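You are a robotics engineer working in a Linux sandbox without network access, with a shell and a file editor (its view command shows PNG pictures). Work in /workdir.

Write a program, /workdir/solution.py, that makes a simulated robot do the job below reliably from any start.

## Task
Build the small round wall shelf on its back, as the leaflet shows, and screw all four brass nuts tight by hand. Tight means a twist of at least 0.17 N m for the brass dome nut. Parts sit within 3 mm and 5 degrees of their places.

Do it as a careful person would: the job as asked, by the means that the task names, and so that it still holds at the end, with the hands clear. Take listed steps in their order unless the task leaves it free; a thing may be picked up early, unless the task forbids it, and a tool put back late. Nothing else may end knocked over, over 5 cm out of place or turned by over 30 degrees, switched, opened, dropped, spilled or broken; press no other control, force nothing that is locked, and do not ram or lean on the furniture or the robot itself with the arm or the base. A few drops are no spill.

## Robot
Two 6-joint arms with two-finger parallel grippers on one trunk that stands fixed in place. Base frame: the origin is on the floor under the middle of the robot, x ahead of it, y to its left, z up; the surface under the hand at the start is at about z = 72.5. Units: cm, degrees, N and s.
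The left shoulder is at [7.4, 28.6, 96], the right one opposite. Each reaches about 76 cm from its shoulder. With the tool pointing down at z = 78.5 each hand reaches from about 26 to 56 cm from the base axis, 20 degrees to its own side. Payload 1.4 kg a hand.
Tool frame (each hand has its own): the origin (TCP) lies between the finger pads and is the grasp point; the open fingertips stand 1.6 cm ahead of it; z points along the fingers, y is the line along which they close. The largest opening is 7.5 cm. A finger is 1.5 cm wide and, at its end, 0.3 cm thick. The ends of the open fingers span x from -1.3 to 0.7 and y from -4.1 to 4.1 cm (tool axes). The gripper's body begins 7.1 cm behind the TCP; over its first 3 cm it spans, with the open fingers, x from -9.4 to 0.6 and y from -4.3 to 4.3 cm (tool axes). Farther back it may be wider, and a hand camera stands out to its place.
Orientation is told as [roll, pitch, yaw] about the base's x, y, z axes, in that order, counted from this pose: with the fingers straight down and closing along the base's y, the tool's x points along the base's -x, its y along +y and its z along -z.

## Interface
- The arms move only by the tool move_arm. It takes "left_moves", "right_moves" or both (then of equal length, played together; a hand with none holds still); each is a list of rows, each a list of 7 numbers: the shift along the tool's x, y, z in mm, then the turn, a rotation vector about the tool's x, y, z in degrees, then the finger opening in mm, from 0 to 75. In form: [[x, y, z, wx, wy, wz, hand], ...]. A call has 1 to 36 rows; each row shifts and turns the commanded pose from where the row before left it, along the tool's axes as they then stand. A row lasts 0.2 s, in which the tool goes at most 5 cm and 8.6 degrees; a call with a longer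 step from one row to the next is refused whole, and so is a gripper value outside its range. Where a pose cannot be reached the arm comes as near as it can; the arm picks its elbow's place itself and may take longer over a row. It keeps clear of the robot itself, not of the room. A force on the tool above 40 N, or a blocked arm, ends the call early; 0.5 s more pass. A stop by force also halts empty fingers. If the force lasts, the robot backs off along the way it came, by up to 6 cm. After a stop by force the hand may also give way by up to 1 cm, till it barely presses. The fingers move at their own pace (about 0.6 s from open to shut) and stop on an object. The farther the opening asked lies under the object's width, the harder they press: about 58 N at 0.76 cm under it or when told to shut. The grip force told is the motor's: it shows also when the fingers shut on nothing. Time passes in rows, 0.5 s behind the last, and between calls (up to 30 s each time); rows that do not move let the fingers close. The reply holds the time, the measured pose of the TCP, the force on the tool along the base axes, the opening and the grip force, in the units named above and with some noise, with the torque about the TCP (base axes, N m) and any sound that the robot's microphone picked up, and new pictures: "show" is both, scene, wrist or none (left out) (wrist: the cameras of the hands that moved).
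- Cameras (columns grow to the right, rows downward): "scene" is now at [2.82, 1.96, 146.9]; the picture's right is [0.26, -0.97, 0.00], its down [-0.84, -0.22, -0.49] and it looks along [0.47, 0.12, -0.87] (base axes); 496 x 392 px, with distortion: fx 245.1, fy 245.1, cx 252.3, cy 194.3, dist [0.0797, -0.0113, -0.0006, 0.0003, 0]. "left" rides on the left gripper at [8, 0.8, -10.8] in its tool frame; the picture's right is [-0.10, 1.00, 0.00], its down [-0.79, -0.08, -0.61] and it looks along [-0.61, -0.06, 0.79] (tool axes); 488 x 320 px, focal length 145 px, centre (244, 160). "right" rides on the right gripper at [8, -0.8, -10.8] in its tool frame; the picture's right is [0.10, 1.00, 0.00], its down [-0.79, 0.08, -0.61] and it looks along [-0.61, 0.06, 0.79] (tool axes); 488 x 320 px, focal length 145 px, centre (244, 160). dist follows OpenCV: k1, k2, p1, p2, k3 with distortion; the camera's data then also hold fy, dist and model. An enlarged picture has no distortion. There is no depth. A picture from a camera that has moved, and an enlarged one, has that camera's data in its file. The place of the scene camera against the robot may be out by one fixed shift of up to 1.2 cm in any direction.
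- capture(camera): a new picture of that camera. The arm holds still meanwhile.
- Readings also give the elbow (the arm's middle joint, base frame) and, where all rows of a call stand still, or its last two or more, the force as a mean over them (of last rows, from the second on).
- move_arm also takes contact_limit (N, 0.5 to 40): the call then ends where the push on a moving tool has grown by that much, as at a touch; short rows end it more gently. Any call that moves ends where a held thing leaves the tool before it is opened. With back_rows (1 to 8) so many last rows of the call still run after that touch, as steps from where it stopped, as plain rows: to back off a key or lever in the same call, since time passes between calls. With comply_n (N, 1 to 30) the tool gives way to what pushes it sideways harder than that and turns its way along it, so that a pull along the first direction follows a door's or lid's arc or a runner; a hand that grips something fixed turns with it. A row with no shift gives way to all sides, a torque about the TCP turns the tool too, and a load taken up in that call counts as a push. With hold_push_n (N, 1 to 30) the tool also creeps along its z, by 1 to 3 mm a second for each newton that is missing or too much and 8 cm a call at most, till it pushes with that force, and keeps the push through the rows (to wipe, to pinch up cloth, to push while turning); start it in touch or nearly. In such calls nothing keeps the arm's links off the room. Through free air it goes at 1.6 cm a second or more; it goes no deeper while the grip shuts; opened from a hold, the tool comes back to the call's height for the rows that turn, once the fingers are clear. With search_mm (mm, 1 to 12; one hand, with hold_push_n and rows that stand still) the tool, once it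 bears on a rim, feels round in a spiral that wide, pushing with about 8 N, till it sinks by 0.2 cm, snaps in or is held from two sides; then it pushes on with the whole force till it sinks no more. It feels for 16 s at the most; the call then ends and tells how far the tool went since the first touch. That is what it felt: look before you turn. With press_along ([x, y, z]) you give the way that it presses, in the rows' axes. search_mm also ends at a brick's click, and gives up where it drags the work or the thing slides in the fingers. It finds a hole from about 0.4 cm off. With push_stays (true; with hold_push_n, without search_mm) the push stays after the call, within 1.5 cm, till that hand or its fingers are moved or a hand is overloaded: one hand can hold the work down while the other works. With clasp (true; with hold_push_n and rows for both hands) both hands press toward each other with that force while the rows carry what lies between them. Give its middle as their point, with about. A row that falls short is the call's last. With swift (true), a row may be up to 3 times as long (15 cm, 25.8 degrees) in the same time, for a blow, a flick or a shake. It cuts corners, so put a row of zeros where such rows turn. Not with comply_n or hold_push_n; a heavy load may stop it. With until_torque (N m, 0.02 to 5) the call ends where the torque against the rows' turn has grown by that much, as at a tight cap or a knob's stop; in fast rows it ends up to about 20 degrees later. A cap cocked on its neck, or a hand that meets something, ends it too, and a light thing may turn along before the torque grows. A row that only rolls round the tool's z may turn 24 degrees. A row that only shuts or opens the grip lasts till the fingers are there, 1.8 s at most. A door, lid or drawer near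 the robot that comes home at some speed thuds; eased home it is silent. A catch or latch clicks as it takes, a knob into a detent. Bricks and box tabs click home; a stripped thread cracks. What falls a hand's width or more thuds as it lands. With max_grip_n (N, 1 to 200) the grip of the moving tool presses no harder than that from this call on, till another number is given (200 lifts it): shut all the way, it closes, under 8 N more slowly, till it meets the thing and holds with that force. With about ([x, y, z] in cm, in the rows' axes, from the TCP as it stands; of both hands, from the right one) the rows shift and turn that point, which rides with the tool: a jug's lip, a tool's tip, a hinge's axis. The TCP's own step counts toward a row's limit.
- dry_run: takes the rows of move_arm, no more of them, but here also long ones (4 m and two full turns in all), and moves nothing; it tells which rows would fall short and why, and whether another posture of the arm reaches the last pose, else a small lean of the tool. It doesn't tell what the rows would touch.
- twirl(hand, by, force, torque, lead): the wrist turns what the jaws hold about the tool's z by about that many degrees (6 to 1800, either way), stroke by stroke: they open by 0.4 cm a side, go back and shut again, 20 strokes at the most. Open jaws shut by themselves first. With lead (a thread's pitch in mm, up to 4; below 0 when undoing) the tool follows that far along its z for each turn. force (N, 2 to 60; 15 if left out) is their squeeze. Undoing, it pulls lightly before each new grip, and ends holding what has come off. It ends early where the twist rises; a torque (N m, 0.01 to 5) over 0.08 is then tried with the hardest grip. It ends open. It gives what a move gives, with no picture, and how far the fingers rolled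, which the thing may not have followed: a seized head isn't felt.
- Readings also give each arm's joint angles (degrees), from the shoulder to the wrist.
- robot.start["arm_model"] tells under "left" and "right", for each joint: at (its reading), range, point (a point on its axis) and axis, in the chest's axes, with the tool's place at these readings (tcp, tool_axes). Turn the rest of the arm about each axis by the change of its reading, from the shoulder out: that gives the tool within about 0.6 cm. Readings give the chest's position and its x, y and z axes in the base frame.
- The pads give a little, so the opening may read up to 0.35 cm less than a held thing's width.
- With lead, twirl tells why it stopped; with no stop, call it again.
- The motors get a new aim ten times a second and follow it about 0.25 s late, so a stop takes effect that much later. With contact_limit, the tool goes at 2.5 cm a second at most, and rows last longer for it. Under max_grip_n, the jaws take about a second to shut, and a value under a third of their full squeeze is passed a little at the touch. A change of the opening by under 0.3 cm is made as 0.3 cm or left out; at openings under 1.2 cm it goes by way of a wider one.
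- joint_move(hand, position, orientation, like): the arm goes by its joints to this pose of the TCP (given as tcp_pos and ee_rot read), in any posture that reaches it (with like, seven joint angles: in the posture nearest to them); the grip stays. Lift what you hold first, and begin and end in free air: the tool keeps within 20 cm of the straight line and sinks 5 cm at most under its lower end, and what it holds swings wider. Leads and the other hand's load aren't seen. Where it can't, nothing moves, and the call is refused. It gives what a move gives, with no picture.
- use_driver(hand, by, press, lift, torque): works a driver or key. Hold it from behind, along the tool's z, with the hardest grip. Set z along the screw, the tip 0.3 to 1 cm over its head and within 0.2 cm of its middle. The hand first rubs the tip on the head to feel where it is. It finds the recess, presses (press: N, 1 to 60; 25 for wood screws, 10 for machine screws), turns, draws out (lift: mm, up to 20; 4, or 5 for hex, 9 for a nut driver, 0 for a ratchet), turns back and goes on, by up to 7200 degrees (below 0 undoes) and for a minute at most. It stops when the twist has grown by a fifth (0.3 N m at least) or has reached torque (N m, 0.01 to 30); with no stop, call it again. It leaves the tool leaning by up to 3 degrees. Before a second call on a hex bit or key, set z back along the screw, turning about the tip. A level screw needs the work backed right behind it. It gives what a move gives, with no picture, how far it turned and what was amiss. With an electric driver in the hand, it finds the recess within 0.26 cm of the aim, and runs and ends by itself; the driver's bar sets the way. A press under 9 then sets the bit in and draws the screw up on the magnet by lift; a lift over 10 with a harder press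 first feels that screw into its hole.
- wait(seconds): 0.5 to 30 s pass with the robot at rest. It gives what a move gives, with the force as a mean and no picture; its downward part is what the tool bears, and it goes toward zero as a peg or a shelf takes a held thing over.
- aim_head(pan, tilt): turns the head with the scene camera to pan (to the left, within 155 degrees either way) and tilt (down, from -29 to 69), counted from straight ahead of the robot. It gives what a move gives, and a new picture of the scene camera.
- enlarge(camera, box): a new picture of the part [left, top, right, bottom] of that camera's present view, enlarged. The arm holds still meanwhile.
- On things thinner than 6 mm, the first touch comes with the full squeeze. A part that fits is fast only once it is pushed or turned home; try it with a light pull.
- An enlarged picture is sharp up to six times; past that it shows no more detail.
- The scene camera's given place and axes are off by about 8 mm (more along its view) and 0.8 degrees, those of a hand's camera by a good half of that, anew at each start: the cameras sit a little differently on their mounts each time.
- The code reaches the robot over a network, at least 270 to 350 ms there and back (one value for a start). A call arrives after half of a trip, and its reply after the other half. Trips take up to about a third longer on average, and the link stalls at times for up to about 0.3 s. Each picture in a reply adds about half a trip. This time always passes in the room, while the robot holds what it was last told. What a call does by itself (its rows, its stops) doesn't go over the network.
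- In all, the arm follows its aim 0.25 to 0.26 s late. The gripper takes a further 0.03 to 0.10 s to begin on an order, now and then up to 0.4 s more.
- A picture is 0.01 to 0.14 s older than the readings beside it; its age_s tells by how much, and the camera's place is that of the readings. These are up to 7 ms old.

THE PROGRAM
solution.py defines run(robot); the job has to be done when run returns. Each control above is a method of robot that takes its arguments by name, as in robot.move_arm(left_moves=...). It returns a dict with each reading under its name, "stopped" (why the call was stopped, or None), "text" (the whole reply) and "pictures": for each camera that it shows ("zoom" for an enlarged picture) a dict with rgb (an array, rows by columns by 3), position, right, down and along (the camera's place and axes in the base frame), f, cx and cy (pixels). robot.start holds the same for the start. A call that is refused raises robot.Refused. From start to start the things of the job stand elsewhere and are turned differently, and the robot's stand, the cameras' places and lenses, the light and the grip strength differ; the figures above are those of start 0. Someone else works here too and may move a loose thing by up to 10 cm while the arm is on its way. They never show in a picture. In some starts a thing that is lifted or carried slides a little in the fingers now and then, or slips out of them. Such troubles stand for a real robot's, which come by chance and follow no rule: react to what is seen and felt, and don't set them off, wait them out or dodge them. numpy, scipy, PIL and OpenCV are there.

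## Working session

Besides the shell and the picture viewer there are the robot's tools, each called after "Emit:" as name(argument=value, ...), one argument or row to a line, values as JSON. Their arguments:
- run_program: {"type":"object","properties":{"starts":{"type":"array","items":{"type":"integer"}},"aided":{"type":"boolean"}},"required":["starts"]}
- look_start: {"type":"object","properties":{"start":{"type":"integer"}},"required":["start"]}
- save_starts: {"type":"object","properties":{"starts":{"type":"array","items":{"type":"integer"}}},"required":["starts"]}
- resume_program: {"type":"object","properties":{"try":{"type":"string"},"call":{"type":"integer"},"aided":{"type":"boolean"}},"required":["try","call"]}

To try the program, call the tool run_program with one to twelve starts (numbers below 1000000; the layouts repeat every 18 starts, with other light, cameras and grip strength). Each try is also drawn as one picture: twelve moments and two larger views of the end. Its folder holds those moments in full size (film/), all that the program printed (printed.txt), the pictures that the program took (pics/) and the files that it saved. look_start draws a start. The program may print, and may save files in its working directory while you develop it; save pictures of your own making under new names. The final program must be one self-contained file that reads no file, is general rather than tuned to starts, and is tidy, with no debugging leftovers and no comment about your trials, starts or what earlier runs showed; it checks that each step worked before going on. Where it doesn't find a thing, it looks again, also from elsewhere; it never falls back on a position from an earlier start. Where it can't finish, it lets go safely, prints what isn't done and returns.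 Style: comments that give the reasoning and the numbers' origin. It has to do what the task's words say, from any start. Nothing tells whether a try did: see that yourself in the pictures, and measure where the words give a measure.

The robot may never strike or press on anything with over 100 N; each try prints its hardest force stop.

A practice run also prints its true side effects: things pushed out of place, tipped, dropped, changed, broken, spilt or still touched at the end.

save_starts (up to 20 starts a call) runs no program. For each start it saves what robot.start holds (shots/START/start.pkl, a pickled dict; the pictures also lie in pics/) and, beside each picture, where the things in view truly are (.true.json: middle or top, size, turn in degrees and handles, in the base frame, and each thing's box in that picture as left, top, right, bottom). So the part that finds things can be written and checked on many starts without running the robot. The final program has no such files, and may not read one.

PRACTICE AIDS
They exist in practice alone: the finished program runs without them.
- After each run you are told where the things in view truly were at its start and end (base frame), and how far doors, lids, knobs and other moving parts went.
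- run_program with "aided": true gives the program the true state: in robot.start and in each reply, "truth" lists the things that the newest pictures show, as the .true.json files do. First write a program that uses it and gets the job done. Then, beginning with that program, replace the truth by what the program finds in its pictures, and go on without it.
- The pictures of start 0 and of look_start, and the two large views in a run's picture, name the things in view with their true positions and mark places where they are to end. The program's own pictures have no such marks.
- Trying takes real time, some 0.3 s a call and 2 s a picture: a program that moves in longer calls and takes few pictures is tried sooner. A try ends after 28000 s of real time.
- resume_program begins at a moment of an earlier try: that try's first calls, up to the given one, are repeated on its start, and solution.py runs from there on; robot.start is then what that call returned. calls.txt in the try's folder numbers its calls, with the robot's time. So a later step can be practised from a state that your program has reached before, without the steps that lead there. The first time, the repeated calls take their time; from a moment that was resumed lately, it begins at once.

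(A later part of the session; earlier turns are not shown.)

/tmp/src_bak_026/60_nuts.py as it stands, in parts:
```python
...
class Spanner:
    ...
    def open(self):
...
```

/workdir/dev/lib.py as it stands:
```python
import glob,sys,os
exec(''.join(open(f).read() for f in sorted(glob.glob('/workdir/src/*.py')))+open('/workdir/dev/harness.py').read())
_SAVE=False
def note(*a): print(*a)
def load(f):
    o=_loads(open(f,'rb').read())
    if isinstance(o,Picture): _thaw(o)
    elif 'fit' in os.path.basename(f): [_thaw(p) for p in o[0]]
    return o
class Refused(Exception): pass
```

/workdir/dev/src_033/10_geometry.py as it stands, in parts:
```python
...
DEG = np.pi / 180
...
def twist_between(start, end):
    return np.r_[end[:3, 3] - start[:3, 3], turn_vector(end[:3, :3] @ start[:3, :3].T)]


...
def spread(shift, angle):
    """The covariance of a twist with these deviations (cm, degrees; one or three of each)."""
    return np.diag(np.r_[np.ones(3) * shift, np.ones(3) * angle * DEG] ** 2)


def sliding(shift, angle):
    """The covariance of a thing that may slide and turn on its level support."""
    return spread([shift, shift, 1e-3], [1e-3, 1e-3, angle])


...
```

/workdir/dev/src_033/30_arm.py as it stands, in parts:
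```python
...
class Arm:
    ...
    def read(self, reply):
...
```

```bash
cd /workdir; cat src/45_small.py
```

```text
# ---------------------------------------------------------------- picking up spacers and nuts

PARTS_END = -35                 # where along the board the small parts are laid out
LEANS = range(-40, 46, 5)       # beyond these the gripper's body or its camera meets the board
EASY_LEAN = 15                  # puts the wrist above the fingertips, so that a push goes straight down
FINGER_PLAY = 0.55              # between each open finger and a small part
STANDS, LIES = 10, 60           # degrees of tilt up to which a part stands, and from which it lies on its side
RELAY_COST = 30                 # a grip more awkward than this is worse than moving the part first
SMALL_WEIGHT = {"spacer": 0.02, "nut": 0.3}     # N, from their sizes in plastic and brass


def tip_corner(lean):
    """The point of the fingertips' edge, a little inside its lower corner, that is aimed at a part."""
    return np.array([0.08 + lean / 120, 0, FINGERTIP])


def small_grip(part, centre, yaw, lean, depth=None):
    """The hand's pose with the fingertips so far below a small part's centre.

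    If no depth is given, they end about 1.5 mm above a standing part's underside.
    """
    R = hand_axes(yaw, lean)
    return pose(centre - (part.height / 2 - 0.27 if depth is None else depth) * Z - R @ tip_corner(lean), R)


class Grip:
    """A way to hold a small part: the hand's yaw and lean, the width between the fingers, and their depth."""

    def __init__(self, part, yaw, lean, width, depth):
        self.part, self.yaw, self.lean, self.width, self.depth = part, yaw, lean, width, depth
        self.opening = width + 2 * FINGER_PLAY

    @property
    def T(self):
        return small_grip(self.part, self.part.centre, self.yaw, self.lean, self.depth)


class Picker(Cell):
    """Finds the small parts, picks them up and, where that helps, sets them down elsewhere."""

    def room_for(self, arm, T, opening, obstacles):
        """How clear the hand is of the things round it at a pose near the board."""
        points = apply(T, gripper_points(opening, arm.camera.local))
        tips, rest = np.split(points, [TIP_POINTS])
        floors = [box_solid([-200, -200, 0], [200, 200, TABLE_Z]), *self.board.solids()]
        # The fingertips are steered by sight; the rest of the hand sways, and gets more room.
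        return min(clearance(tips, obstacles), 15 * clearance(tips, floors),
                   0.4 * clearance(rest, obstacles), 0.7 * clearance(rest, floors))

    def awkwardness(self, arm, T, sight, opening, obstacles, least_room):
        """A cost for working at a pose near the board, from where the hand's camera has to see a point."""
        room = self.room_for(arm, T, opening, obstacles) if arm.may_reach(T) else 0
        q = arm.solve(T) if room > least_room else None
        if q is None:
            return np.inf
        # Close to the robot, the plate is in the way of the view, and of the hand, which comes down aslant there.
        plate, points = arm.plate(q), apply(T, gripper_points(opening, arm.camera.local))
        room = min(room, *(0.5 * clearance(points + lift * (Z + X / 4), [plate]) for lift in (0, 3, 6, 9)))
        if room <= least_room or hidden(apply(T, arm.camera.local[:3, 3]), sight[None] - 0.7 * X, [plate], [])[0]:
            return np.inf
        return arm.strain([T, shifted(T, 3 * Z)]) + 50 * max(0, least_room + 0.7 - room)

    def grips(self, arm, part, lean_costs):
        """The ways in which an arm can take a part with these leans, each with its cost, best first."""
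        outward, axis = arm.bearing(part.centre)[0], part.T[:3, 2]
        toward, tilt = np.arctan2(axis[1], axis[0]) / DEG, part.tilt()
        across = 2 * part.radius
        if tilt < STANDS:
            ways = [(0, outward + k, across, None) for k in range(-165, 180, 15)]
        elif tilt < LIES:
            # It rests on some edge, so the fingers go only just past its middle. They will turn it square to them.
            ways = [(60 * abs(np.sin(k * DEG)), toward + k, across + 0.7 * abs(np.sin(k * DEG)), 0.2)
                    for k in range(-180, 180, 15)]
        else:
            # By its round side, well past its middle, or else by its ends; flat ends need less depth.
            ends = [(120, NUT_HIGH, 0.45)] if part.kind == "nut" else [(120, SPACER_HIGH, 0.45), (130, SPACER_HIGH, 0)]
            ways = [(cost, toward + k, width, depth) for k in (-90, 0, 90, 180)
                    for cost, width, depth in (ends if k % 180 else [(0, across, 0.45)])]
        options = [(cost + lean_cost + abs(wrapped(yaw - outward)) / 4, Grip(part, yaw, lean, width, depth))
                   for cost, yaw, width, depth in ways for lean, lean_cost in lean_costs.items()]
        obstacles = self.near_obstacles(part)
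        return best_first(options, lambda grip: self.awkwardness(
            arm, grip.T, part.centre, grip.opening, obstacles, 0.2))

    # ---- finding one

    def view_from_above(self, arm, point, again=0):
        """Brings the hand's camera over a point; asked again, from another side."""
        part, obstacles = SmallPart("nut", pose(point)), self.near_obstacles(None)
        outward = arm.bearing(point)[0]
        liked = outward + (0, 45, -45)[again % 3]
        ways = itertools.product(range(-120, 121, 30), range(-15, 46, 15), (5, 9, 15), (0, 5))
        options = [(abs(swing) / 3 + abs(lean - EASY_LEAN) + 6 * lift + 4 * beyond,
                    small_grip(part, part.centre + lift * Z + beyond * X, liked + swing, lean))
                   for swing, lean, lift, beyond in ways]
        _, T = cheapest(options, lambda T: self.awkwardness(arm, T, point - X, 4.0, obstacles, 0.8))
        if T is not None:
            arm.opening = 4.0
            self.travel(arm, arm.solve(T))
        return T is not None

    def failures_at(self, part):
        return sum(np.linalg.norm(point - part.centre) < 2 for point in self.failures)

    def misgivings(self, part):
        """Grows with how unlikely it is that a coloured patch is a part."""
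        return 0.4 * self.failures_at(part) + max(0, self.off_board(part.centre)) / 3 + 3 * max(0, 0.75 - part.merit)

    def searches(self):
        """Looks for the small parts, each time more widely."""
        def head_view(y):
            self.note_loose(self.photo(None, block_points(self.board.T @ pose([0, y, 0]), 19, 15, 1), 0))

        head_view(PARTS_END)
        yield
        for arm in self.arms:
            self.park(arm)
        for y in (-48, 40, 15, -10, PARTS_END):
            head_view(y)
        yield
        for x, y in ((-15, -35), (0, -38), (13, -35), (-15, -18), (0, -20), (13, -18), (-15, 0), (0, 0), (12, 0),
                     (-15, 18), (12, 18)):
            point = apply(self.board.T, [x, y, 0])
            arm = self.nearest_arm(point)
            if self.view_from_above(arm, point):
                picture = self.photo(arm, [point], 11)
                self.look(arm, [picture])
                self.note_loose(picture, point)
                yield

    def nearest_arm(self, point):
        return min(self.arms, key=lambda arm: arm.bearing(point)[1])

    def candidates(self, kind, doubt):
        for _ in self.searches():
            likely = [part for part in self.loose if part.kind == kind and self.misgivings(part) < doubt]
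            if likely:
                return likely
        return []

    def inspect(self, arm, guess, again):
        """Looks at a candidate from close by; returns the part as it lies, or None."""
        if not self.view_from_above(arm, guess.T[:3, 3], again):
            return None
        picture = self.photo(arm, [guess.centre], 7)
        self.look(arm, [picture])
        self.note_loose(picture, guess.centre)
        # Under glare its colour may not stand out, though its outline does.
        guess = next((part for part in self.loose
                      if part.kind == guess.kind and np.linalg.norm(part.centre - guess.centre) < 2), guess)
        part = self.identify(picture, guess)
        if part is not None:
            self.loose = [other for other in self.loose if other is not guess] + [part]
        return part

    # ---- taking it

    def pick(self, arm, grip):
        """Takes a part, looking again on the way down since it may have been moved; returns whether it is held."""
        def seen():
            part.cov = part.cov + sliding(0.03, 1)
            return self.look(arm, [self.photo(arm, [part.centre], 5)], [part])

        part, arm.opening = grip.part, grip.opening
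        self.travel(arm, arm.solve(shifted(grip.T, 2.4 * Z)))
        if not seen():
            return False
        arm.settle(shifted(grip.T, 2.4 * Z), (0.2, 0.2, 0.5, 2, 2, 3), FINGERTIP * Z)
        arm.follow(arm.line(shifted(grip.T, 0.1 * Z), 0.8), free=False)
        held = seen()
        if held:
            arm.settle(grip.T, (0.2, 0.2, 0.11, 2, 2, 4), FINGERTIP * Z)
            held = arm.grip(part, grip.width, SMALL_WEIGHT[part.kind], np.zeros(3))
        if not held:
            arm.let_go(grip.opening)
        else:
            self.loose.remove(part)
            part.local[1, 3] -= (inverse(arm.tool.T) @ pose(part.centre))[1, 3]      # the jaws centre it
            self.look(arm, [self.photo(arm, [part.centre], 5)], [part], widenings=0)
            note('in hand', apply(inverse(arm.tool.T), part.centre), 'height %.2f' % (part.T[2, 3] - BOARD_Z), 'tilt %.1f' % part.tilt())  #D
        arm.lift(2.5)
        return held

    def free_spots(self, part, taker, lean_costs):
        """Clear places on the board from which `taker` could take a part well, with the costs of that."""
        def best_grip(point):
            return next(self.grips(taker, SmallPart(part.kind, pose(point)), lean_costs), (np.inf,))[0]

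        obstacles, spots = self.near_obstacles(part), []
        for x, y in itertools.product(np.arange(-14.5, 15, 2.4), np.arange(-44, -10, 2.4)):
            point = apply(self.board.T, [x, y, 0])
            room = min(clearance(point[None] + 0.5 * Z, obstacles),
                       np.linalg.norm((point - self.hoop.T[:3, 3])[:2]) - RING_OUTER)
            if room > 2.4:      # an arm works best about 38 cm from its shoulder, and away from the plate
                spots.append((abs(taker.bearing(point)[1] - 38) - 2 * min(room, 5) + max(0, 27 - point[0]), point))
        spots.sort(key=lambda spot: spot[0])
        return list(itertools.islice(best_first(spots[:24], best_grip), 8))

    def set_down_pose(self, arm, grip, point):
        """The cost of setting a part down at a point as upright as may be, and the hand's axes placed at that point.

        A part let go within 40 degrees of upright falls on to its base, as it is wider than high.
        """
        part, obstacles, options = grip.part, self.near_obstacles(grip.part) + self.beyond_board(), []
        local = inverse(grip.T) @ part.T
        outward = arm.bearing(point)[0]
        for lean in LEANS:
            tilt = part.tilt(hand_axes(0, lean) @ local[:3, 2])
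            if part.tilt() > STANDS or lean == grip.lean:
                cost = tilt + 3 * max(0, tilt - 35)
                options += [(cost + abs(swing) / 4, pose(point, hand_axes(outward + swing, lean)))
                            for swing in range(-105, 106, 15)]
        return cheapest(options, lambda T: self.awkwardness(
            arm, self.lowered(arm, part.shape, local, T), point, grip.opening, obstacles, 0.7))

    @staticmethod
    def lowered(arm, shape, local, T):
        """The hand's pose, turned as T, that has a held part over T's place and just on the board."""
        part = apply(local, shape.edges[:, 0]) @ T[:3, :3].T
        fingers = gripper_points(2.0, arm.camera.local)[:TIP_POINTS] @ T[:3, :3].T
        lowest = min(part[:, 2].min(), fingers[:, 2].min() - 0.1)
        return shifted(T, -np.r_[part.mean(0)[:2], lowest])

    def relay(self, arm, part, taker, lean_costs):
        """Moves a part to where `taker` can take it with one of the given leans; returns whether it did.

        A part that does not stand, or can be taken only awkwardly, is first stood up well within this arm's reach.
        """
        def best_spot(grip):
            return cheapest(spots, lambda point: self.set_down_pose(arm, grip, point)[0])

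        # For standing a part up, the side from which it is taken matters as well as the lean.
        stands = part.tilt() < STANDS
        grips = [way for lean in LEANS for way in itertools.islice(
            self.grips(arm, part, {lean: abs(lean - EASY_LEAN) / 2}), 1 if stands else 3)]
        for purpose in [(taker, lean_costs)] * int(stands) + [(arm, {EASY_LEAN: 0})]:
            spots = self.free_spots(part, *purpose)
            _, grip = cheapest(sorted(grips, key=lambda way: way[0])[:16], lambda grip: best_spot(grip)[0])
            cost = _  #D
            if grip is not None:
                break
        else:
            return False
        _, T = self.set_down_pose(arm, grip, best_spot(grip)[1])
        note('relay', arm.side, 'yaw %.0f lean %d cost %.0f' % (grip.yaw, grip.lean, cost), 'to', T[:3, 3], T[:3, 2], 'set-down %.0f' % self.set_down_pose(arm, grip, T[:3, 3])[0], 'room %.2f' % self.room_for(arm, self.lowered(arm, part.shape, inverse(grip.T) @ part.T, T), grip.opening, self.near_obstacles(part)), arm.solve(self.lowered(arm, part.shape, inverse(grip.T) @ part.T, T)), 'pick', part.centre, 'room %.2f' % self.room_for(arm, grip.T, grip.opening, self.near_obstacles(part)), arm.solve(grip.T), 'spots', [round(c) for c, _ in spots])  #D
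        if not self.pick(arm, grip):
            return False
        self.travel(arm, arm.solve(shifted(self.lowered(arm, part.shape, part.local, T), 2.4 * Z)))
        self.look(arm, [self.photo(arm, [T[:3, 3]], 9)], [part])
        arm.follow(arm.line(self.lowered(arm, part.shape, part.local, T), 0.6), free=False)
        arm.let_go(grip.opening)
        arm.lift(3)
        self.loose.append(SmallPart(part.kind, pose(T[:3, 3])))
        return True

    def fetch(self, arm, kind, lean_costs):
        """Ends with a part upright in this arm's fingers, at one of the given leans; returns the grip."""
        def direct(part):
            return next(self.grips(arm, part, lean_costs if part.tilt() < STANDS else {}), (np.inf, None))

        def effort(option):
            part, cost = option
            distance = self.nearest_arm(part.centre).bearing(part.centre)[1]
            return 60 * self.misgivings(part) + min(cost, limit + distance / 10)

        limit, doubt = RELAY_COST, 1
        for _ in range(14):
            options = [(part, direct(part)[0]) for part in self.candidates(kind, doubt)]
            if not options:
                if doubt > 1:
                    break
                doubt = 3       # once the whole search has shown nothing likely, the unlikely is tried too
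                continue
            guess, cost = min(options, key=effort)
            failed = self.failures_at(guess)
            hand = arm if cost < limit and failed % 3 < 2 else self.nearest_arm(guess.centre)
            self.failures.append(guess.centre)      # till it is shown otherwise
            part = self.inspect(hand, guess, failed)
            if part is None:
                continue
            cost, grip = direct(part) if hand is arm else (np.inf, None)
            if grip is not None:
                note('direct', arm.side, 'yaw %.0f lean %d cost %.0f' % (grip.yaw, grip.lean, cost), part.centre, 'room %.2f' % self.room_for(arm, grip.T, grip.opening, self.near_obstacles(part)), arm.solve(grip.T))  #D
                if self.pick(arm, grip):
                    self.failures.pop()
                    return grip
            else:
                stood = part.tilt() < STANDS
                if self.relay(hand, part, arm, lean_costs):
                    self.failures.pop()
                    limit += 2 * RELAY_COST * stood     # it now lies as well as it can
        raise Trouble(f"no {kind} could be picked up")
```

```bash
cd /workdir; grep -v -E "settle|step |loose" runs/033_start90/notes.txt | awk -F'[][ ]' '$2>=92 && $2<=215' | cut -c1-230
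```

```text
[92 153s 225] fit0092_040 0.4s 0.92/1187 0.81/27 0.83/149 0.86/149 0.88/488 0.78/175 0.77/26 0.95/189 0.87/457 | [ 0.08 -0.04 -0.03 -0.17 -0.12 -0.05] [-0.02  0.03  0.12 -0.09  0.32 -0.14] [-0.01 -0.    0.   -0.   -0.    0.  ]
[103 169s 247] fit0103_041 0.3s 0.94/1169 0.78/54 0.81/115 0.93/118 0.90/458 0.77/172 0.83/35 0.84/221 0.83/449 | [-0.07  0.01  0.05 -0.04  0.03  0.03] [-0.01  0.    0.01 -0.03 -0.02  0.04] [ 0.   -0.   -0.   -0.   -0.    0.01]
[108 174s 255] fit0108_042 0.3s 0.93/1132 0.63/51 0.80/120 0.94/129 0.91/461 0.81/172 0.80/35 0.89/214 0.85/447 | [-0.03  0.01 -0.   -0.04 -0.    0.05] [ 0.    0.01  0.01 -0.03  0.02 -0.02] [-0. -0.  0. -0. -0.  0.]
[108 174s 256] pre [-0.    0.03 -0.15 -0.37  0.52 -0.07] bias [ 0.08 -0.31 -0.17  0.23  0.33  0.16]
[111 178s 263] fit0111_043 0.3s 0.93/1141 0.67/57 0.88/104 0.95/101 0.92/432 0.76/168 0.81/31 0.85/236 0.84/436 | [ 0.01 -0.01  0.06  0.02 -0.05 -0.01] [ 0.01 -0.   -0.   -0.01  0.02  0.02] [ 0.    0.   -0.   -0.   -0.   -0.01]
[111 178s 263] DIP to 0.8 push 0 [0.65 0.72] rel [-0.09 -0.13 -0.2   0.1   0.08] lack [-0.03  0.08 -0.1   0.11  0.09 -0.02]
[114 182s 273] fit0114_044 0.4s 0.92/1090 0.67/54 0.83/104 0.97/99 0.90/413 0.78/165 0.86/29 0.90/233 0.56/474 | [-0.05 -0.04 -0.02 -0.09 -0.01  0.15] [ 0.06  0.01  0.   -0.08  0.98 -0.12] [ 0.   -0.   -0.   -0.   -0.    0.01]
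[114 182s 273] SLIDE to 1.6 push 0 [1.05 1.26] rel [ 0.12  0.16 -0.63 -0.38  0.2 ] lack [-0.06  0.01  0.87 -0.25 -0.05 -0.15]
[117 185s 285] fit0117_045 0.4s 0.93/1082 0.65/60 0.88/104 0.94/103 0.92/418 0.70/167 0.83/29 0.86/244 0.71/480 | [-0.05 -0.02  0.06 -0.   -0.01  0.08] [ 0.06  0.01 -0.05 -0.05  0.57  0.09] [ 0.   -0.   -0.   -0.   -0.   -0.02]
[117 185s 285] SLIDE to 2.0 push 0 [0.94 0.99] rel [ 0.11  0.06 -0.13 -1.01  0.1 ] lack [-0.25  0.94  0.34 -0.24 -0.56  0.06]
[120 191s 308] fit0120_046 0.4s 0.91/1096 0.69/61 0.74/98 0.94/98 0.92/428 0.82/171 0.83/29 0.88/254 0.23/452 | [-0.01  0.01  0.04  0.01 -0.05  0.03] [ 0.01 -0.   -0.01 -0.08  0.03 -0.01] [ 0.   -0.   -0.   -0.   -0.    0.03]
[120 191s 308] fit0120_047 0.5s 0.90/1112 0.66/62 0.71/104 0.96/95 0.91/415 0.76/183 0.83/29 0.84/255 0.68/448 | [-0.06 -0.    0.08 -0.05 -0.09 -0.03] [-0.01  0.01 -0.15 -0.23  4.59  0.32] [-0.   -0.   -0.   -0.   -0.    0.03]
[120 191s 308] SLIDE to 2.0 push 2 [0.71 1.71] rel [ 0.01  0.54 -3.07  0.15 -0.05] lack [ 0.05  0.5  -0.08  0.91  0.96 -0.24]
[120 191s 308] SNAG 0
[123 196s 320] fit0123_048 0.4s 0.89/1125 0.74/42 0.79/149 0.90/134 0.90/507 0.72/223 0.82/38 0.93/202 0.65/445 | [ 0.04 -0.02 -0.01 -0.04 -0.08 -0.06] [-0.02  0.   -0.01 -0.05 -0.02 -0.02] [-0.  0.  0. -0. -0. -0.]
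[132 208s 337] fit0132_049 0.2s 0.89/1195 0.69/65 0.80/116 0.94/113 0.92/470 0.66/187 0.73/33 0.84/260 0.65/464 | [-0.07  0.02 -0.02 -0.08 -0.03  0.06] [ 0.    0.    0.01  0.01 -0.09 -0.01] [-0.03 -0.05 -0.   -0.   -0.    0.11]
[132 208s 337] pre [ 0.05 -0.02  0.09  0.59 -0.46  0.02] bias [ 0.12 -0.58 -0.05  0.44  0.12  0.05]
[135 212s 343] fit0135_050 0.2s 0.88/1190 0.75/65 0.77/112 0.95/110 0.93/469 0.68/187 0.88/32 0.83/263 0.65/466 | [ 0.02  0.01  0.03  0.04 -0.1  -0.01] [-0.01  0.    0.   -0.01 -0.11  0.02] [-0.   -0.01  0.   -0.   -0.    0.05]
[135 212s 343] DIP to 0.8 push 0 [-0.05  0.09] rel [-0.02  0.06 -0.41  0.45 -0.04] lack [-0.01  0.86 -0.    0.06  0.07  0.02]
[138 216s 352] fit0138_051 0.2s 0.89/1188 0.69/65 0.78/112 0.96/110 0.90/469 0.70/186 0.81/32 0.83/264 0.64/464 | [ 0.   -0.01 -0.01 -0.02 -0.03 -0.01] [-0.    0.   -0.01 -0.02 -0.03 -0.  ] [ 0.    0.    0.   -0.   -0.    0.03]
[138 216s 352] DIP to 0.8 push 2 [-0.02  0.08] rel [-0.01  0.11 -0.3   0.46 -0.03] lack [-0.01  0.86  0.04  0.08  0.08 -0.02]
[138 216s 352] SNAG 0
[141 219s 359] fit0141_052 0.4s 0.88/1201 0.78/65 0.75/133 0.94/131 0.90/465 0.64/184 0.89/37 0.81/252 0.62/472 | [-0.05  0.   -0.02 -0.06  0.03  0.04] [-0.01 -0.   -0.    0.01 -0.07 -0.01] [ 0.    0.    0.   -0.   -0.    0.01]
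[149 230s 371] fit0149_053 0.2s 0.88/1159 0.75/65 0.74/116 0.94/115 0.90/473 0.65/187 0.73/33 0.84/256 0.65/466 | [ 0.03 -0.02 -0.01 -0.05 -0.05 -0.03] [-0.02 -0.   -0.   -0.   -0.13 -0.  ] [-0.    0.    0.   -0.   -0.    0.01]
[149 230s 371] pre [-0.03  0.02  0.08  0.26  0.16  0.01] bias [ 0.11 -0.62  0.27  0.45  0.12  0.17]
[152 233s 378] fit0152_054 0.2s 0.85/1188 0.77/65 0.80/112 0.96/111 0.94/457 0.63/185 0.90/30 0.83/262 0.64/457 | [-0.01  0.01  0.08  0.04 -0.08  0.01] [-0.01  0.   -0.   -0.01 -0.01  0.  ] [ 0.  0. -0. -0. -0.  0.]
[152 233s 378] DIP to 0.8 push 0 [-0.04  0.04] rel [ 0.03 -0.09 -0.24 -0.14 -0.01] lack [ 0.01  0.85 -0.06  0.06  0.03 -0.  ]
[155 237s 389] fit0155_055 0.3s 0.85/1188 0.72/65 0.79/112 0.94/111 0.91/458 0.61/186 0.88/32 0.84/262 0.65/456 | [-0.03  0.01  0.01 -0.    0.01  0.03] [-0.01 -0.   -0.    0.01 -0.04 -0.01] [ 0.  0. -0. -0. -0.  0.]
[155 237s 389] DIP to 0.8 push 2 [-0.04  0.03] rel [ 0.02 -0.08 -0.2  -0.14  0.  ] lack [ 0.02  0.9   0.05 -0.02 -0.    0.01]
[155 237s 389] SNAG 0
[158 241s 396] fit0158_056 0.4s 0.87/1191 0.69/64 0.83/112 0.94/109 0.91/462 0.70/183 0.88/32 0.84/262 0.64/465 | [-0.02  0.02 -0.05 -0.04  0.02  0.04] [-0.01  0.    0.01  0.01 -0.01  0.  ] [-0. -0.  0. -0. -0.  0.]
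[162 245s 402] fit0162_057 0.3s 0.88/1163 0.74/65 0.81/116 0.95/115 0.91/468 0.63/188 0.73/33 0.84/261 0.63/466 | [ 0.   -0.01 -0.03 -0.05  0.   -0.01] [-0.02 -0.    0.   -0.02 -0.   -0.01] [-0. -0.  0. -0. -0.  0.]
[162 245s 402] pre [-0.04 -0.02  0.14  0.2   0.13 -0.03] bias [ 0.12 -0.58 -0.1   0.85 -0.03  0.31]
[165 249s 410] fit0165_058 0.3s 0.88/1155 0.68/65 0.78/114 0.96/112 0.92/464 0.66/188 0.81/32 0.83/263 0.65/460 | [ 0.05 -0.01  0.03  0.01 -0.09 -0.03] [-0.01 -0.    0.    0.01  0.   -0.01] [ 0.  0.  0. -0. -0.  0.]
[165 249s 410] DIP to 0.8 push 0 [-0.03  0.02] rel [ 0.09  0.1  -0.15 -0.13  0.01] lack [-0.06  0.88 -0.01  0.06  0.07 -0.08]
[168 252s 421] fit0168_059 0.3s 0.87/1157 0.72/65 0.78/114 0.95/113 0.91/465 0.65/188 0.88/32 0.84/263 0.65/460 | [ 0.01 -0.    0.   -0.01 -0.02 -0.  ] [-0.01 -0.   -0.   -0.   -0.03  0.01] [ 0. -0.  0. -0. -0.  0.]
[168 252s 421] DIP to 0.8 push 2 [-0.03  0.02] rel [ 0.1   0.11 -0.13 -0.14  0.  ] lack [-0.01  0.93 -0.    0.01 -0.   -0.  ]
[168 252s 421] SNAG 0
[171 256s 428] fit0171_060 0.4s 0.88/1201 0.68/65 0.80/116 0.94/113 0.90/473 0.63/188 0.82/33 0.83/263 0.64/469 | [-0.   -0.01 -0.05 -0.06  0.03 -0.01] [-0.01  0.    0.01 -0.   -0.02  0.02] [-0.    0.    0.   -0.   -0.    0.01]
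[180 267s 441] fit0180_061 0.3s 0.85/1176 0.71/65 0.81/130 0.94/129 0.91/467 0.65/187 0.74/35 0.82/260 0.63/476 | [-0.01  0.02  0.01  0.01 -0.03  0.02] [-0.01  0.    0.   -0.01 -0.02  0.  ] [ 0.    0.    0.   -0.   -0.   -0.01]
[183 270s 445] fit0183_062 0.3s 0.88/1197 0.71/65 0.79/114 0.96/111 0.91/468 0.60/188 0.75/32 0.84/263 0.64/467 | [-0.    0.01  0.   -0.   -0.03  0.02] [-0.    0.    0.    0.    0.   -0.01] [-0. -0.  0. -0. -0.  0.]
[183 270s 445] pre [ 0.04 -0.05  0.16  0.53 -0.33 -0.11] bias [ 0.01 -0.56 -0.05  0.75  0.13  0.05]
[186 274s 452] fit0186_063 0.3s 0.87/1196 0.75/65 0.83/112 0.95/109 0.89/466 0.67/188 0.84/31 0.83/267 0.65/467 | [-0.02  0.03  0.    0.02 -0.03  0.07] [ 0.    0.    0.01 -0.02  0.01 -0.  ] [ 0.   -0.    0.   -0.   -0.   -0.01]
[186 274s 453] DIP to 0.8 push 0 [-0.1   0.07] rel [-0.09  0.07 -0.48  0.3   0.07] lack [ 0.01  0.93  0.03  0.08 -0.05 -0.12]
[189 277s 463] fit0189_064 0.3s 0.87/1190 0.75/65 0.81/111 0.94/109 0.89/468 0.63/187 0.72/32 0.83/265 0.65/471 | [ 0.05 -0.02  0.02  0.02 -0.06 -0.04] [-0.01 -0.   -0.01 -0.01 -0.09  0.04] [-0.  0.  0. -0. -0.  0.]
[189 277s 463] DIP to 0.8 push 2 [0.01 0.04] rel [-0.07  0.2  -0.09  0.46  0.21] lack [ 0.03  0.82 -0.03  0.2   0.4   0.08]
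[189 277s 463] SNAG 0
[192 281s 470] fit0192_065 0.4s 0.86/1200 0.77/65 0.82/115 0.96/112 0.92/470 0.65/186 0.85/33 0.82/261 0.64/475 | [-0.05  0.01 -0.06 -0.07  0.06  0.04] [-0.    0.    0.01  0.    0.01 -0.02] [-0.   -0.    0.   -0.   -0.    0.01]
[196 286s 478] fit0196_066 0.3s 0.85/1168 0.65/65 0.79/116 0.97/115 0.92/459 0.60/186 0.79/33 0.84/258 0.64/476 | [-0.06  0.05 -0.    0.    0.    0.1 ] [-0.   -0.    0.   -0.01 -0.01 -0.01] [ 0.  0.  0. -0. -0. -0.]
[200 290s 484] fit0200_067 0.3s 0.86/1171 0.71/65 0.79/116 0.94/116 0.90/474 0.62/188 0.85/33 0.81/264 0.64/478 | [-0.02  0.01 -0.01 -0.02  0.    0.04] [-0.   -0.   -0.   -0.   -0.02 -0.  ] [ 0. -0.  0. -0. -0.  0.]
[200 290s 485] pre [ 0.04 -0.04  0.05  0.21  0.07 -0.06] bias [ 0.01 -0.55  0.02  0.58  0.17 -0.1 ]
[203 294s 494] fit0203_068 0.3s 0.84/1206 0.74/65 0.81/113 0.99/111 0.92/459 0.65/187 0.77/30 0.83/266 0.66/473 | [-0.02  0.02  0.06  0.04 -0.05  0.02] [-0.01  0.    0.01 -0.   -0.01 -0.  ] [-0.  0. -0. -0. -0. -0.]
[203 294s 494] DIP to 0.8 push 0 [-0.02  0.04] rel [ 0.05 -0.05 -0.15 -0.03  0.1 ] lack [ 0.08  0.89 -0.11  0.07  0.1   0.08]
[206 297s 506] fit0206_069 0.3s 0.84/1205 0.66/65 0.81/113 0.95/111 0.93/461 0.54/187 0.84/31 0.83/264 0.64/476 | [-0.    0.    0.04  0.02 -0.03 -0.  ] [ 0.   -0.   -0.01  0.02 -0.03 -0.02] [ 0.  0. -0. -0. -0. -0.]
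[206 297s 506] DIP to 0.8 push 2 [-0.04 -0.  ] rel [ 0.04 -0.03 -0.09 -0.03  0.08] lack [-0.02  0.86  0.07 -0.01  0.02 -0.05]
[206 297s 506] SNAG 0
[209 301s 513] fit0209_070 0.4s 0.87/1206 0.75/65 0.82/114 1.00/111 0.91/467 0.60/187 0.78/32 0.84/261 0.63/476 | [-0.04  0.   -0.04 -0.06  0.08  0.01] [-0.01 -0.   -0.    0.01 -0.02  0.01] [-0.    0.    0.   -0.   -0.    0.01]
```

View /workdir/runs/033_start90/fit0141_052.jpg

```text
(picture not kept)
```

```bash
cd /workdir; cat > dev/t_slip.py <<'E'
exec(open('/workdir/dev/lib.py').read())
import re
cases=[]
for d in sorted(glob.glob('runs/03[23]_start*')):
    L=open(d+'/notes.txt').read().splitlines()
    end=[i for i,l in enumerate(L) if 'CHECKPOINT the short plank' in l]
    beg=[i for i,l in enumerate(L) if 'CHECKPOINT the check of the right' in l]
    if not end: continue
    for l in L[beg[0]:end[0]]:
        if '] fit' in l:
            sh=re.findall(r'(\d\.\d\d)/(\d+)',l.split('|')[0])
            if len(sh)>4 and min(float(a) for a,b in sh[-2:] if int(b)>300 or 1)<0.8: cases.append(d+'/'+l.split()[3]+'.pkl')
n=0
for f in cases:
    if not os.path.exists(f): continue
    pics,bodies,free,others,coarse=load(f)
    if len(free)<2 or len(free[1].shape.holes)!=2: continue
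    part=free[1]
    before=[(x.local,x.cov) for x in free]; out=[]
    for wider,slack in ((1,0),(3,.15),(8,.4)):
        for x,(l,c) in zip(free,before):
            x.local,x.cov=l,c*wider
            if x.parent is free[0]: x.cov=x.cov+spread([slack,.1*slack,slack],[2*slack,15*slack,2*slack])
            elif x.parent is None and x is not free[0]: x.cov=x.cov+sliding(slack,4*slack)
        r=_fit(pics,bodies,free,others,coarse or wider>1)
        out.append('%.2f %s'%(r[part][0],(twist_between(before[1][0],part.local)/[1,1,1,DEG,DEG,DEG])[[0,2,4]]))
        if wider==1 and r[part][0]>0.8: break
    if len(out)>1:
        n+=1
        if 'start90' not in f or n%4==0: print(f[5:],part.parent is free[0],*out,sep='  ')
E
timeout 550 python3 dev/t_slip.py
```

```text
032_start76/fit0036_020.pkl  False  0.78 [-0.01 -0.   -0.  ]  0.78 [-0.01 -0.   -0.  ]  0.78 [-0.01 -0.   -0.  ]
032_start76/fit0045_023.pkl  True  0.59 [0.03 0.07 0.1 ]  0.96 [ 0.02  0.04 -0.04]  0.85 [ 0.34 -0.09 -1.11]
032_start76/fit0056_024.pkl  True  0.48 [0.04 0.02 0.17]  0.79 [0.5  0.21 0.43]  0.76 [0.55 0.38 0.37]
032_start76/fit0056_025.pkl  True  0.79 [0.5  0.21 0.43]  0.83 [ 0.55  0.15 -0.69]  0.76 [0.53 0.41 0.39]
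032_start76/fit0065_026.pkl  True  0.77 [0.03 0.06 0.13]  0.77 [0.01 0.04 0.08]  0.77 [-0.01  0.06  0.13]
032_start76/fit0072_027.pkl  True  0.77 [0.   0.03 0.07]  0.78 [-0.01  0.09  0.08]  0.78 [-0.02  0.1   0.12]
032_start76/fit0075_028.pkl  True  0.77 [-0.01  0.   -0.05]  0.77 [-0.03  0.02 -0.04]  0.77 [-0.03  0.04 -0.1 ]
032_start76/fit0078_029.pkl  True  0.77 [-0.01 -0.01 -0.04]  0.78 [-0.06  0.05 -0.13]  0.78 [-0.07  0.07 -0.13]
032_start76/fit0081_030.pkl  True  0.79 [-0.03 -0.04 -0.07]  0.80 [-0.08 -0.03 -0.21]  0.78 [-0.09 -0.02 -0.14]
032_start76/fit0084_031.pkl  True  0.79 [-0.04 -0.05 -0.2 ]  0.79 [-0.08 -0.07 -0.3 ]  0.80 [-0.09 -0.04 -0.1 ]
032_start76/fit0087_032.pkl  True  0.76 [-0.01 -0.04  0.03]  0.76 [ 0.01 -0.01  0.23]  0.78 [ 0.02 -0.01  0.35]
032_start76/fit0091_033.pkl  False  0.77 [-0.02 -0.22  0.68]  0.77 [-0.03 -0.2   0.72]  0.77 [-0.04 -0.2   0.77]
032_start76/fit0132_045.pkl  True  0.41 [ 0.   -0.06  0.26]  0.93 [ 0.35 -0.19  3.14]  0.92 [ 0.37 -0.21  3.27]
032_start76/fit0135_047.pkl  True  0.28 [ 0.03 -0.06 -0.04]  0.89 [ 0.41 -0.21  5.04]  0.88 [ 0.45 -0.23  5.12]
032_start78/fit0143_052.pkl  True  0.79 [ 0.01  0.03 -0.21]  0.94 [ 0.1   0.14 -0.1 ]  0.92 [ 0.12  0.15 -0.24]
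032_start84/fit0137_051.pkl  False  0.72 [-0.01 -0.07 -0.31]  0.79 [ 0.02 -0.06 -0.51]  0.83 [ 0.05 -0.03 -0.75]
032_start88/fit0035_023.pkl  False  0.73 [ 0.02 -0.   -0.  ]  0.74 [ 0.03 -0.   -0.  ]  0.74 [ 0.03 -0.   -0.  ]
032_start88/fit0039_024.pkl  True  0.76 [-0.03 -0.02 -0.13]  0.75 [-0.04 -0.02 -0.16]  0.76 [-0.05 -0.02 -0.2 ]
032_start88/fit0077_032.pkl  True  0.74 [ 0.07 -0.03  0.68]  0.93 [ 0.15 -0.08  1.31]  0.94 [ 0.15 -0.08  1.32]
032_start88/fit0080_033.pkl  True  0.39 [0.08 0.   0.5 ]  0.95 [ 0.3  -0.18  2.53]  0.96 [ 0.31 -0.18  2.56]
032_start88/fit0114_045.pkl  True  0.50 [ 0.17 -0.07  1.13]  0.88 [ 0.15  0.58 -0.7 ]  0.86 [ 0.18  0.58 -0.78]
032_start89/fit0035_024.pkl  False  0.63 [ 0.02 -0.    0.  ]  0.76 [ 0.05 -0.    0.  ]  0.76 [ 0.05 -0.    0.  ]
033_start106/fit0035_022.pkl  False  0.75 [0.01 0.   0.  ]  0.76 [0.02 0.   0.  ]  0.76 [0.02 0.   0.  ]
033_start106/fit0040_023.pkl  True  0.77 [-0.02  0.    0.  ]  0.77 [-0.02  0.   -0.01]  0.77 [-0.02  0.   -0.01]
033_start90/fit0120_047.pkl  True  0.68 [-0.01 -0.15  4.59]  0.96 [ 0.49 -0.57  4.34]  0.94 [ 0.49 -0.57  4.32]
033_start90/fit0138_051.pkl  True  0.64 [-0.   -0.01 -0.03]  0.93 [ 0.48 -0.34 -0.08]  0.97 [ 0.52 -0.4  -0.15]
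033_start90/fit0155_055.pkl  True  0.65 [-0.01 -0.   -0.04]  0.65 [-0.08  0.03 -0.12]  0.94 [ 0.53 -0.39 -0.08]
033_start90/fit0168_059.pkl  True  0.65 [-0.01 -0.   -0.03]  0.65 [-0.03  0.   -0.07]  0.95 [ 0.59 -0.41  0.02]
033_start90/fit0186_063.pkl  True  0.65 [0.   0.01 0.01]  0.65 [-0.01  0.   -0.04]  0.96 [ 0.62 -0.41  0.07]
033_start90/fit0200_067.pkl  True  0.64 [-0.   -0.   -0.02]  0.64 [-0.01 -0.01 -0.07]  0.96 [ 0.63 -0.42  0.1 ]
033_start90/fit0216_071.pkl  True  0.64 [-0. -0. -0.]  0.64 [-0.01 -0.   -0.02]  0.92 [ 0.62 -0.42  0.06]
033_start90/fit0229_075.pkl  True  0.63 [-0.   -0.   -0.09]  0.64 [-0.01 -0.01 -0.14]  0.91 [ 0.62 -0.43 -0.03]
033_start90/fit0242_079.pkl  True  0.63 [0.   0.01 0.04]  0.63 [-0.01  0.02  0.02]  0.97 [ 0.63 -0.42  0.1 ]
033_start90/fit0255_083.pkl  True  0.65 [0.01 0.01 0.06]  0.65 [0.01 0.02 0.08]  0.65 [0.   0.02 0.09]
033_start90/fit0267_087.pkl  True  0.63 [ 0.   -0.    0.01]  0.63 [ 0.01 -0.01 -0.01]  0.96 [ 0.64 -0.43  0.1 ]
033_start90/fit0281_091.pkl  True  0.63 [0.   0.01 0.03]  0.63 [0.   0.   0.02]  0.63 [ 0.   -0.   -0.02]
033_start97/fit0070_031.pkl  True  0.79 [ 0.01 -0.01  0.08]  0.68 [ 0.03 -0.13  0.28]  0.73 [ 0.01 -0.24  0.67]
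033_start97/fit0073_032.pkl  True  0.79 [ 0.01 -0.01  0.04]  0.80 [ 0.01 -0.03  0.03]  0.80 [ 0.01 -0.04 -0.  ]
033_start97/fit0080_034.pkl  False  0.76 [ 0.01 -0.08  0.22]  0.80 [-0.09 -0.11  0.81]  0.80 [-0.08 -0.14  0.88]
033_start99/fit0113_050.pkl  True  0.73 [0.03 0.03 0.  ]  0.96 [0.15 0.12 0.13]  0.95 [0.16 0.12 0.15]
```

View /workdir/runs/032_start78/fit0509_207.jpg

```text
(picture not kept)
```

```bash
cd /workdir; grep -n -A8 "def doubt" src/30_arm.py; grep -n -A14 "def learn" src/30_arm.py; cat dev/ed.py; cat dev/build.py; cat dev/mocks.sh; grep -n "SEEN" src/*.py
```

```text
169:    def doubt(self, factor):
170-        self.error_cov = self.error_cov * factor
171-
172-    def learn(self):
173-        """Takes a fit of the tool's frame into the error model (a Kalman update)."""
174-        terms = self.error_terms(self.q)
175-        expected = terms @ self.error_cov @ terms.T
176-        gain = self.error_cov @ terms.T @ np.linalg.inv(expected)
177-        self.error = self.error + gain @ (twist_between(self.chain(self.q)[0], self.tool.local) - terms @ self.error)
172:    def learn(self):
173-        """Takes a fit of the tool's frame into the error model (a Kalman update)."""
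174-        terms = self.error_terms(self.q)
175-        expected = terms @ self.error_cov @ terms.T
176-        gain = self.error_cov @ terms.T @ np.linalg.inv(expected)
177-        self.error = self.error + gain @ (twist_between(self.chain(self.q)[0], self.tool.local) - terms @ self.error)
178-        self.error_cov = sound(self.error_cov - gain @ (expected - self.tool.cov) @ gain.T)
179-
180-    def bearing(self, point):
181-        """The direction from the shoulder to a point, in degrees, and how far it is on the level."""
182-        x, y, _ = point - self.pivots[0]
183-        return np.arctan2(y, x) / DEG, np.hypot(x, y)
184-
185-    def strain(self, poses):
186-        """A cost for working at these poses, from how near the joints come to their ends."""
exec(open('/workdir/dev/sub.py').read()); _s,_b=sub,between; sub=lambda f,*a:_s('/workdir/src/'+f+'.py',*a); between=lambda f,*a:_b('/workdir/src/'+f+'.py',*a)
"""build.py [script.py [checkpoint.pkl]] : dev build;  build.py final : the clean program"""
import sys,glob,base64,zlib,re
src=''.join(open(f).read() for f in sorted(glob.glob('/workdir/src/*.py')))
if sys.argv[1]=='final':
    src=''.join(l for l in src.splitlines(True) if not l.rstrip().endswith('#D'))
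else:
    src+=open('/workdir/dev/harness.py').read()+open(sys.argv[1]).read()
    if len(sys.argv)>2: src+='\n_CK=%r\n'%['/workdir/'+f for f in sys.argv[2:]]
compile(src,'solution.py','exec');open('/workdir/solution.py','w').write(src)
cd /workdir; export OMP_NUM_THREADS=1 OPENBLAS_NUM_THREADS=1
for s in "$@"; do TO=400 python3 -u dev/mock.py $s direct,relay,TROUBLE,stances > /tmp/mk/$s.txt 2>&1; done
src/40_cell.py:9:SEEN = 0.55                                         # share of a thing's edges that shows it is there
src/40_cell.py:10:SURELY_SEEN = {"spacer": SEEN, "nut": 0.68}         # the hoops are brass too, so a nut has to show more
src/40_cell.py:65:            if all(support(result, group) > SEEN for group in groups):
src/40_cell.py:83:        return support(fit(pictures, fingers, [arm.camera]), fingers) > SEEN
src/40_cell.py:97:            if result[hoop][0] < SEEN:
src/40_cell.py:142:            if share < SEEN:
src/40_cell.py:179:            if share < SEEN:
src/40_cell.py:244:        return part if share > SURELY_SEEN[guess.kind] else None
```

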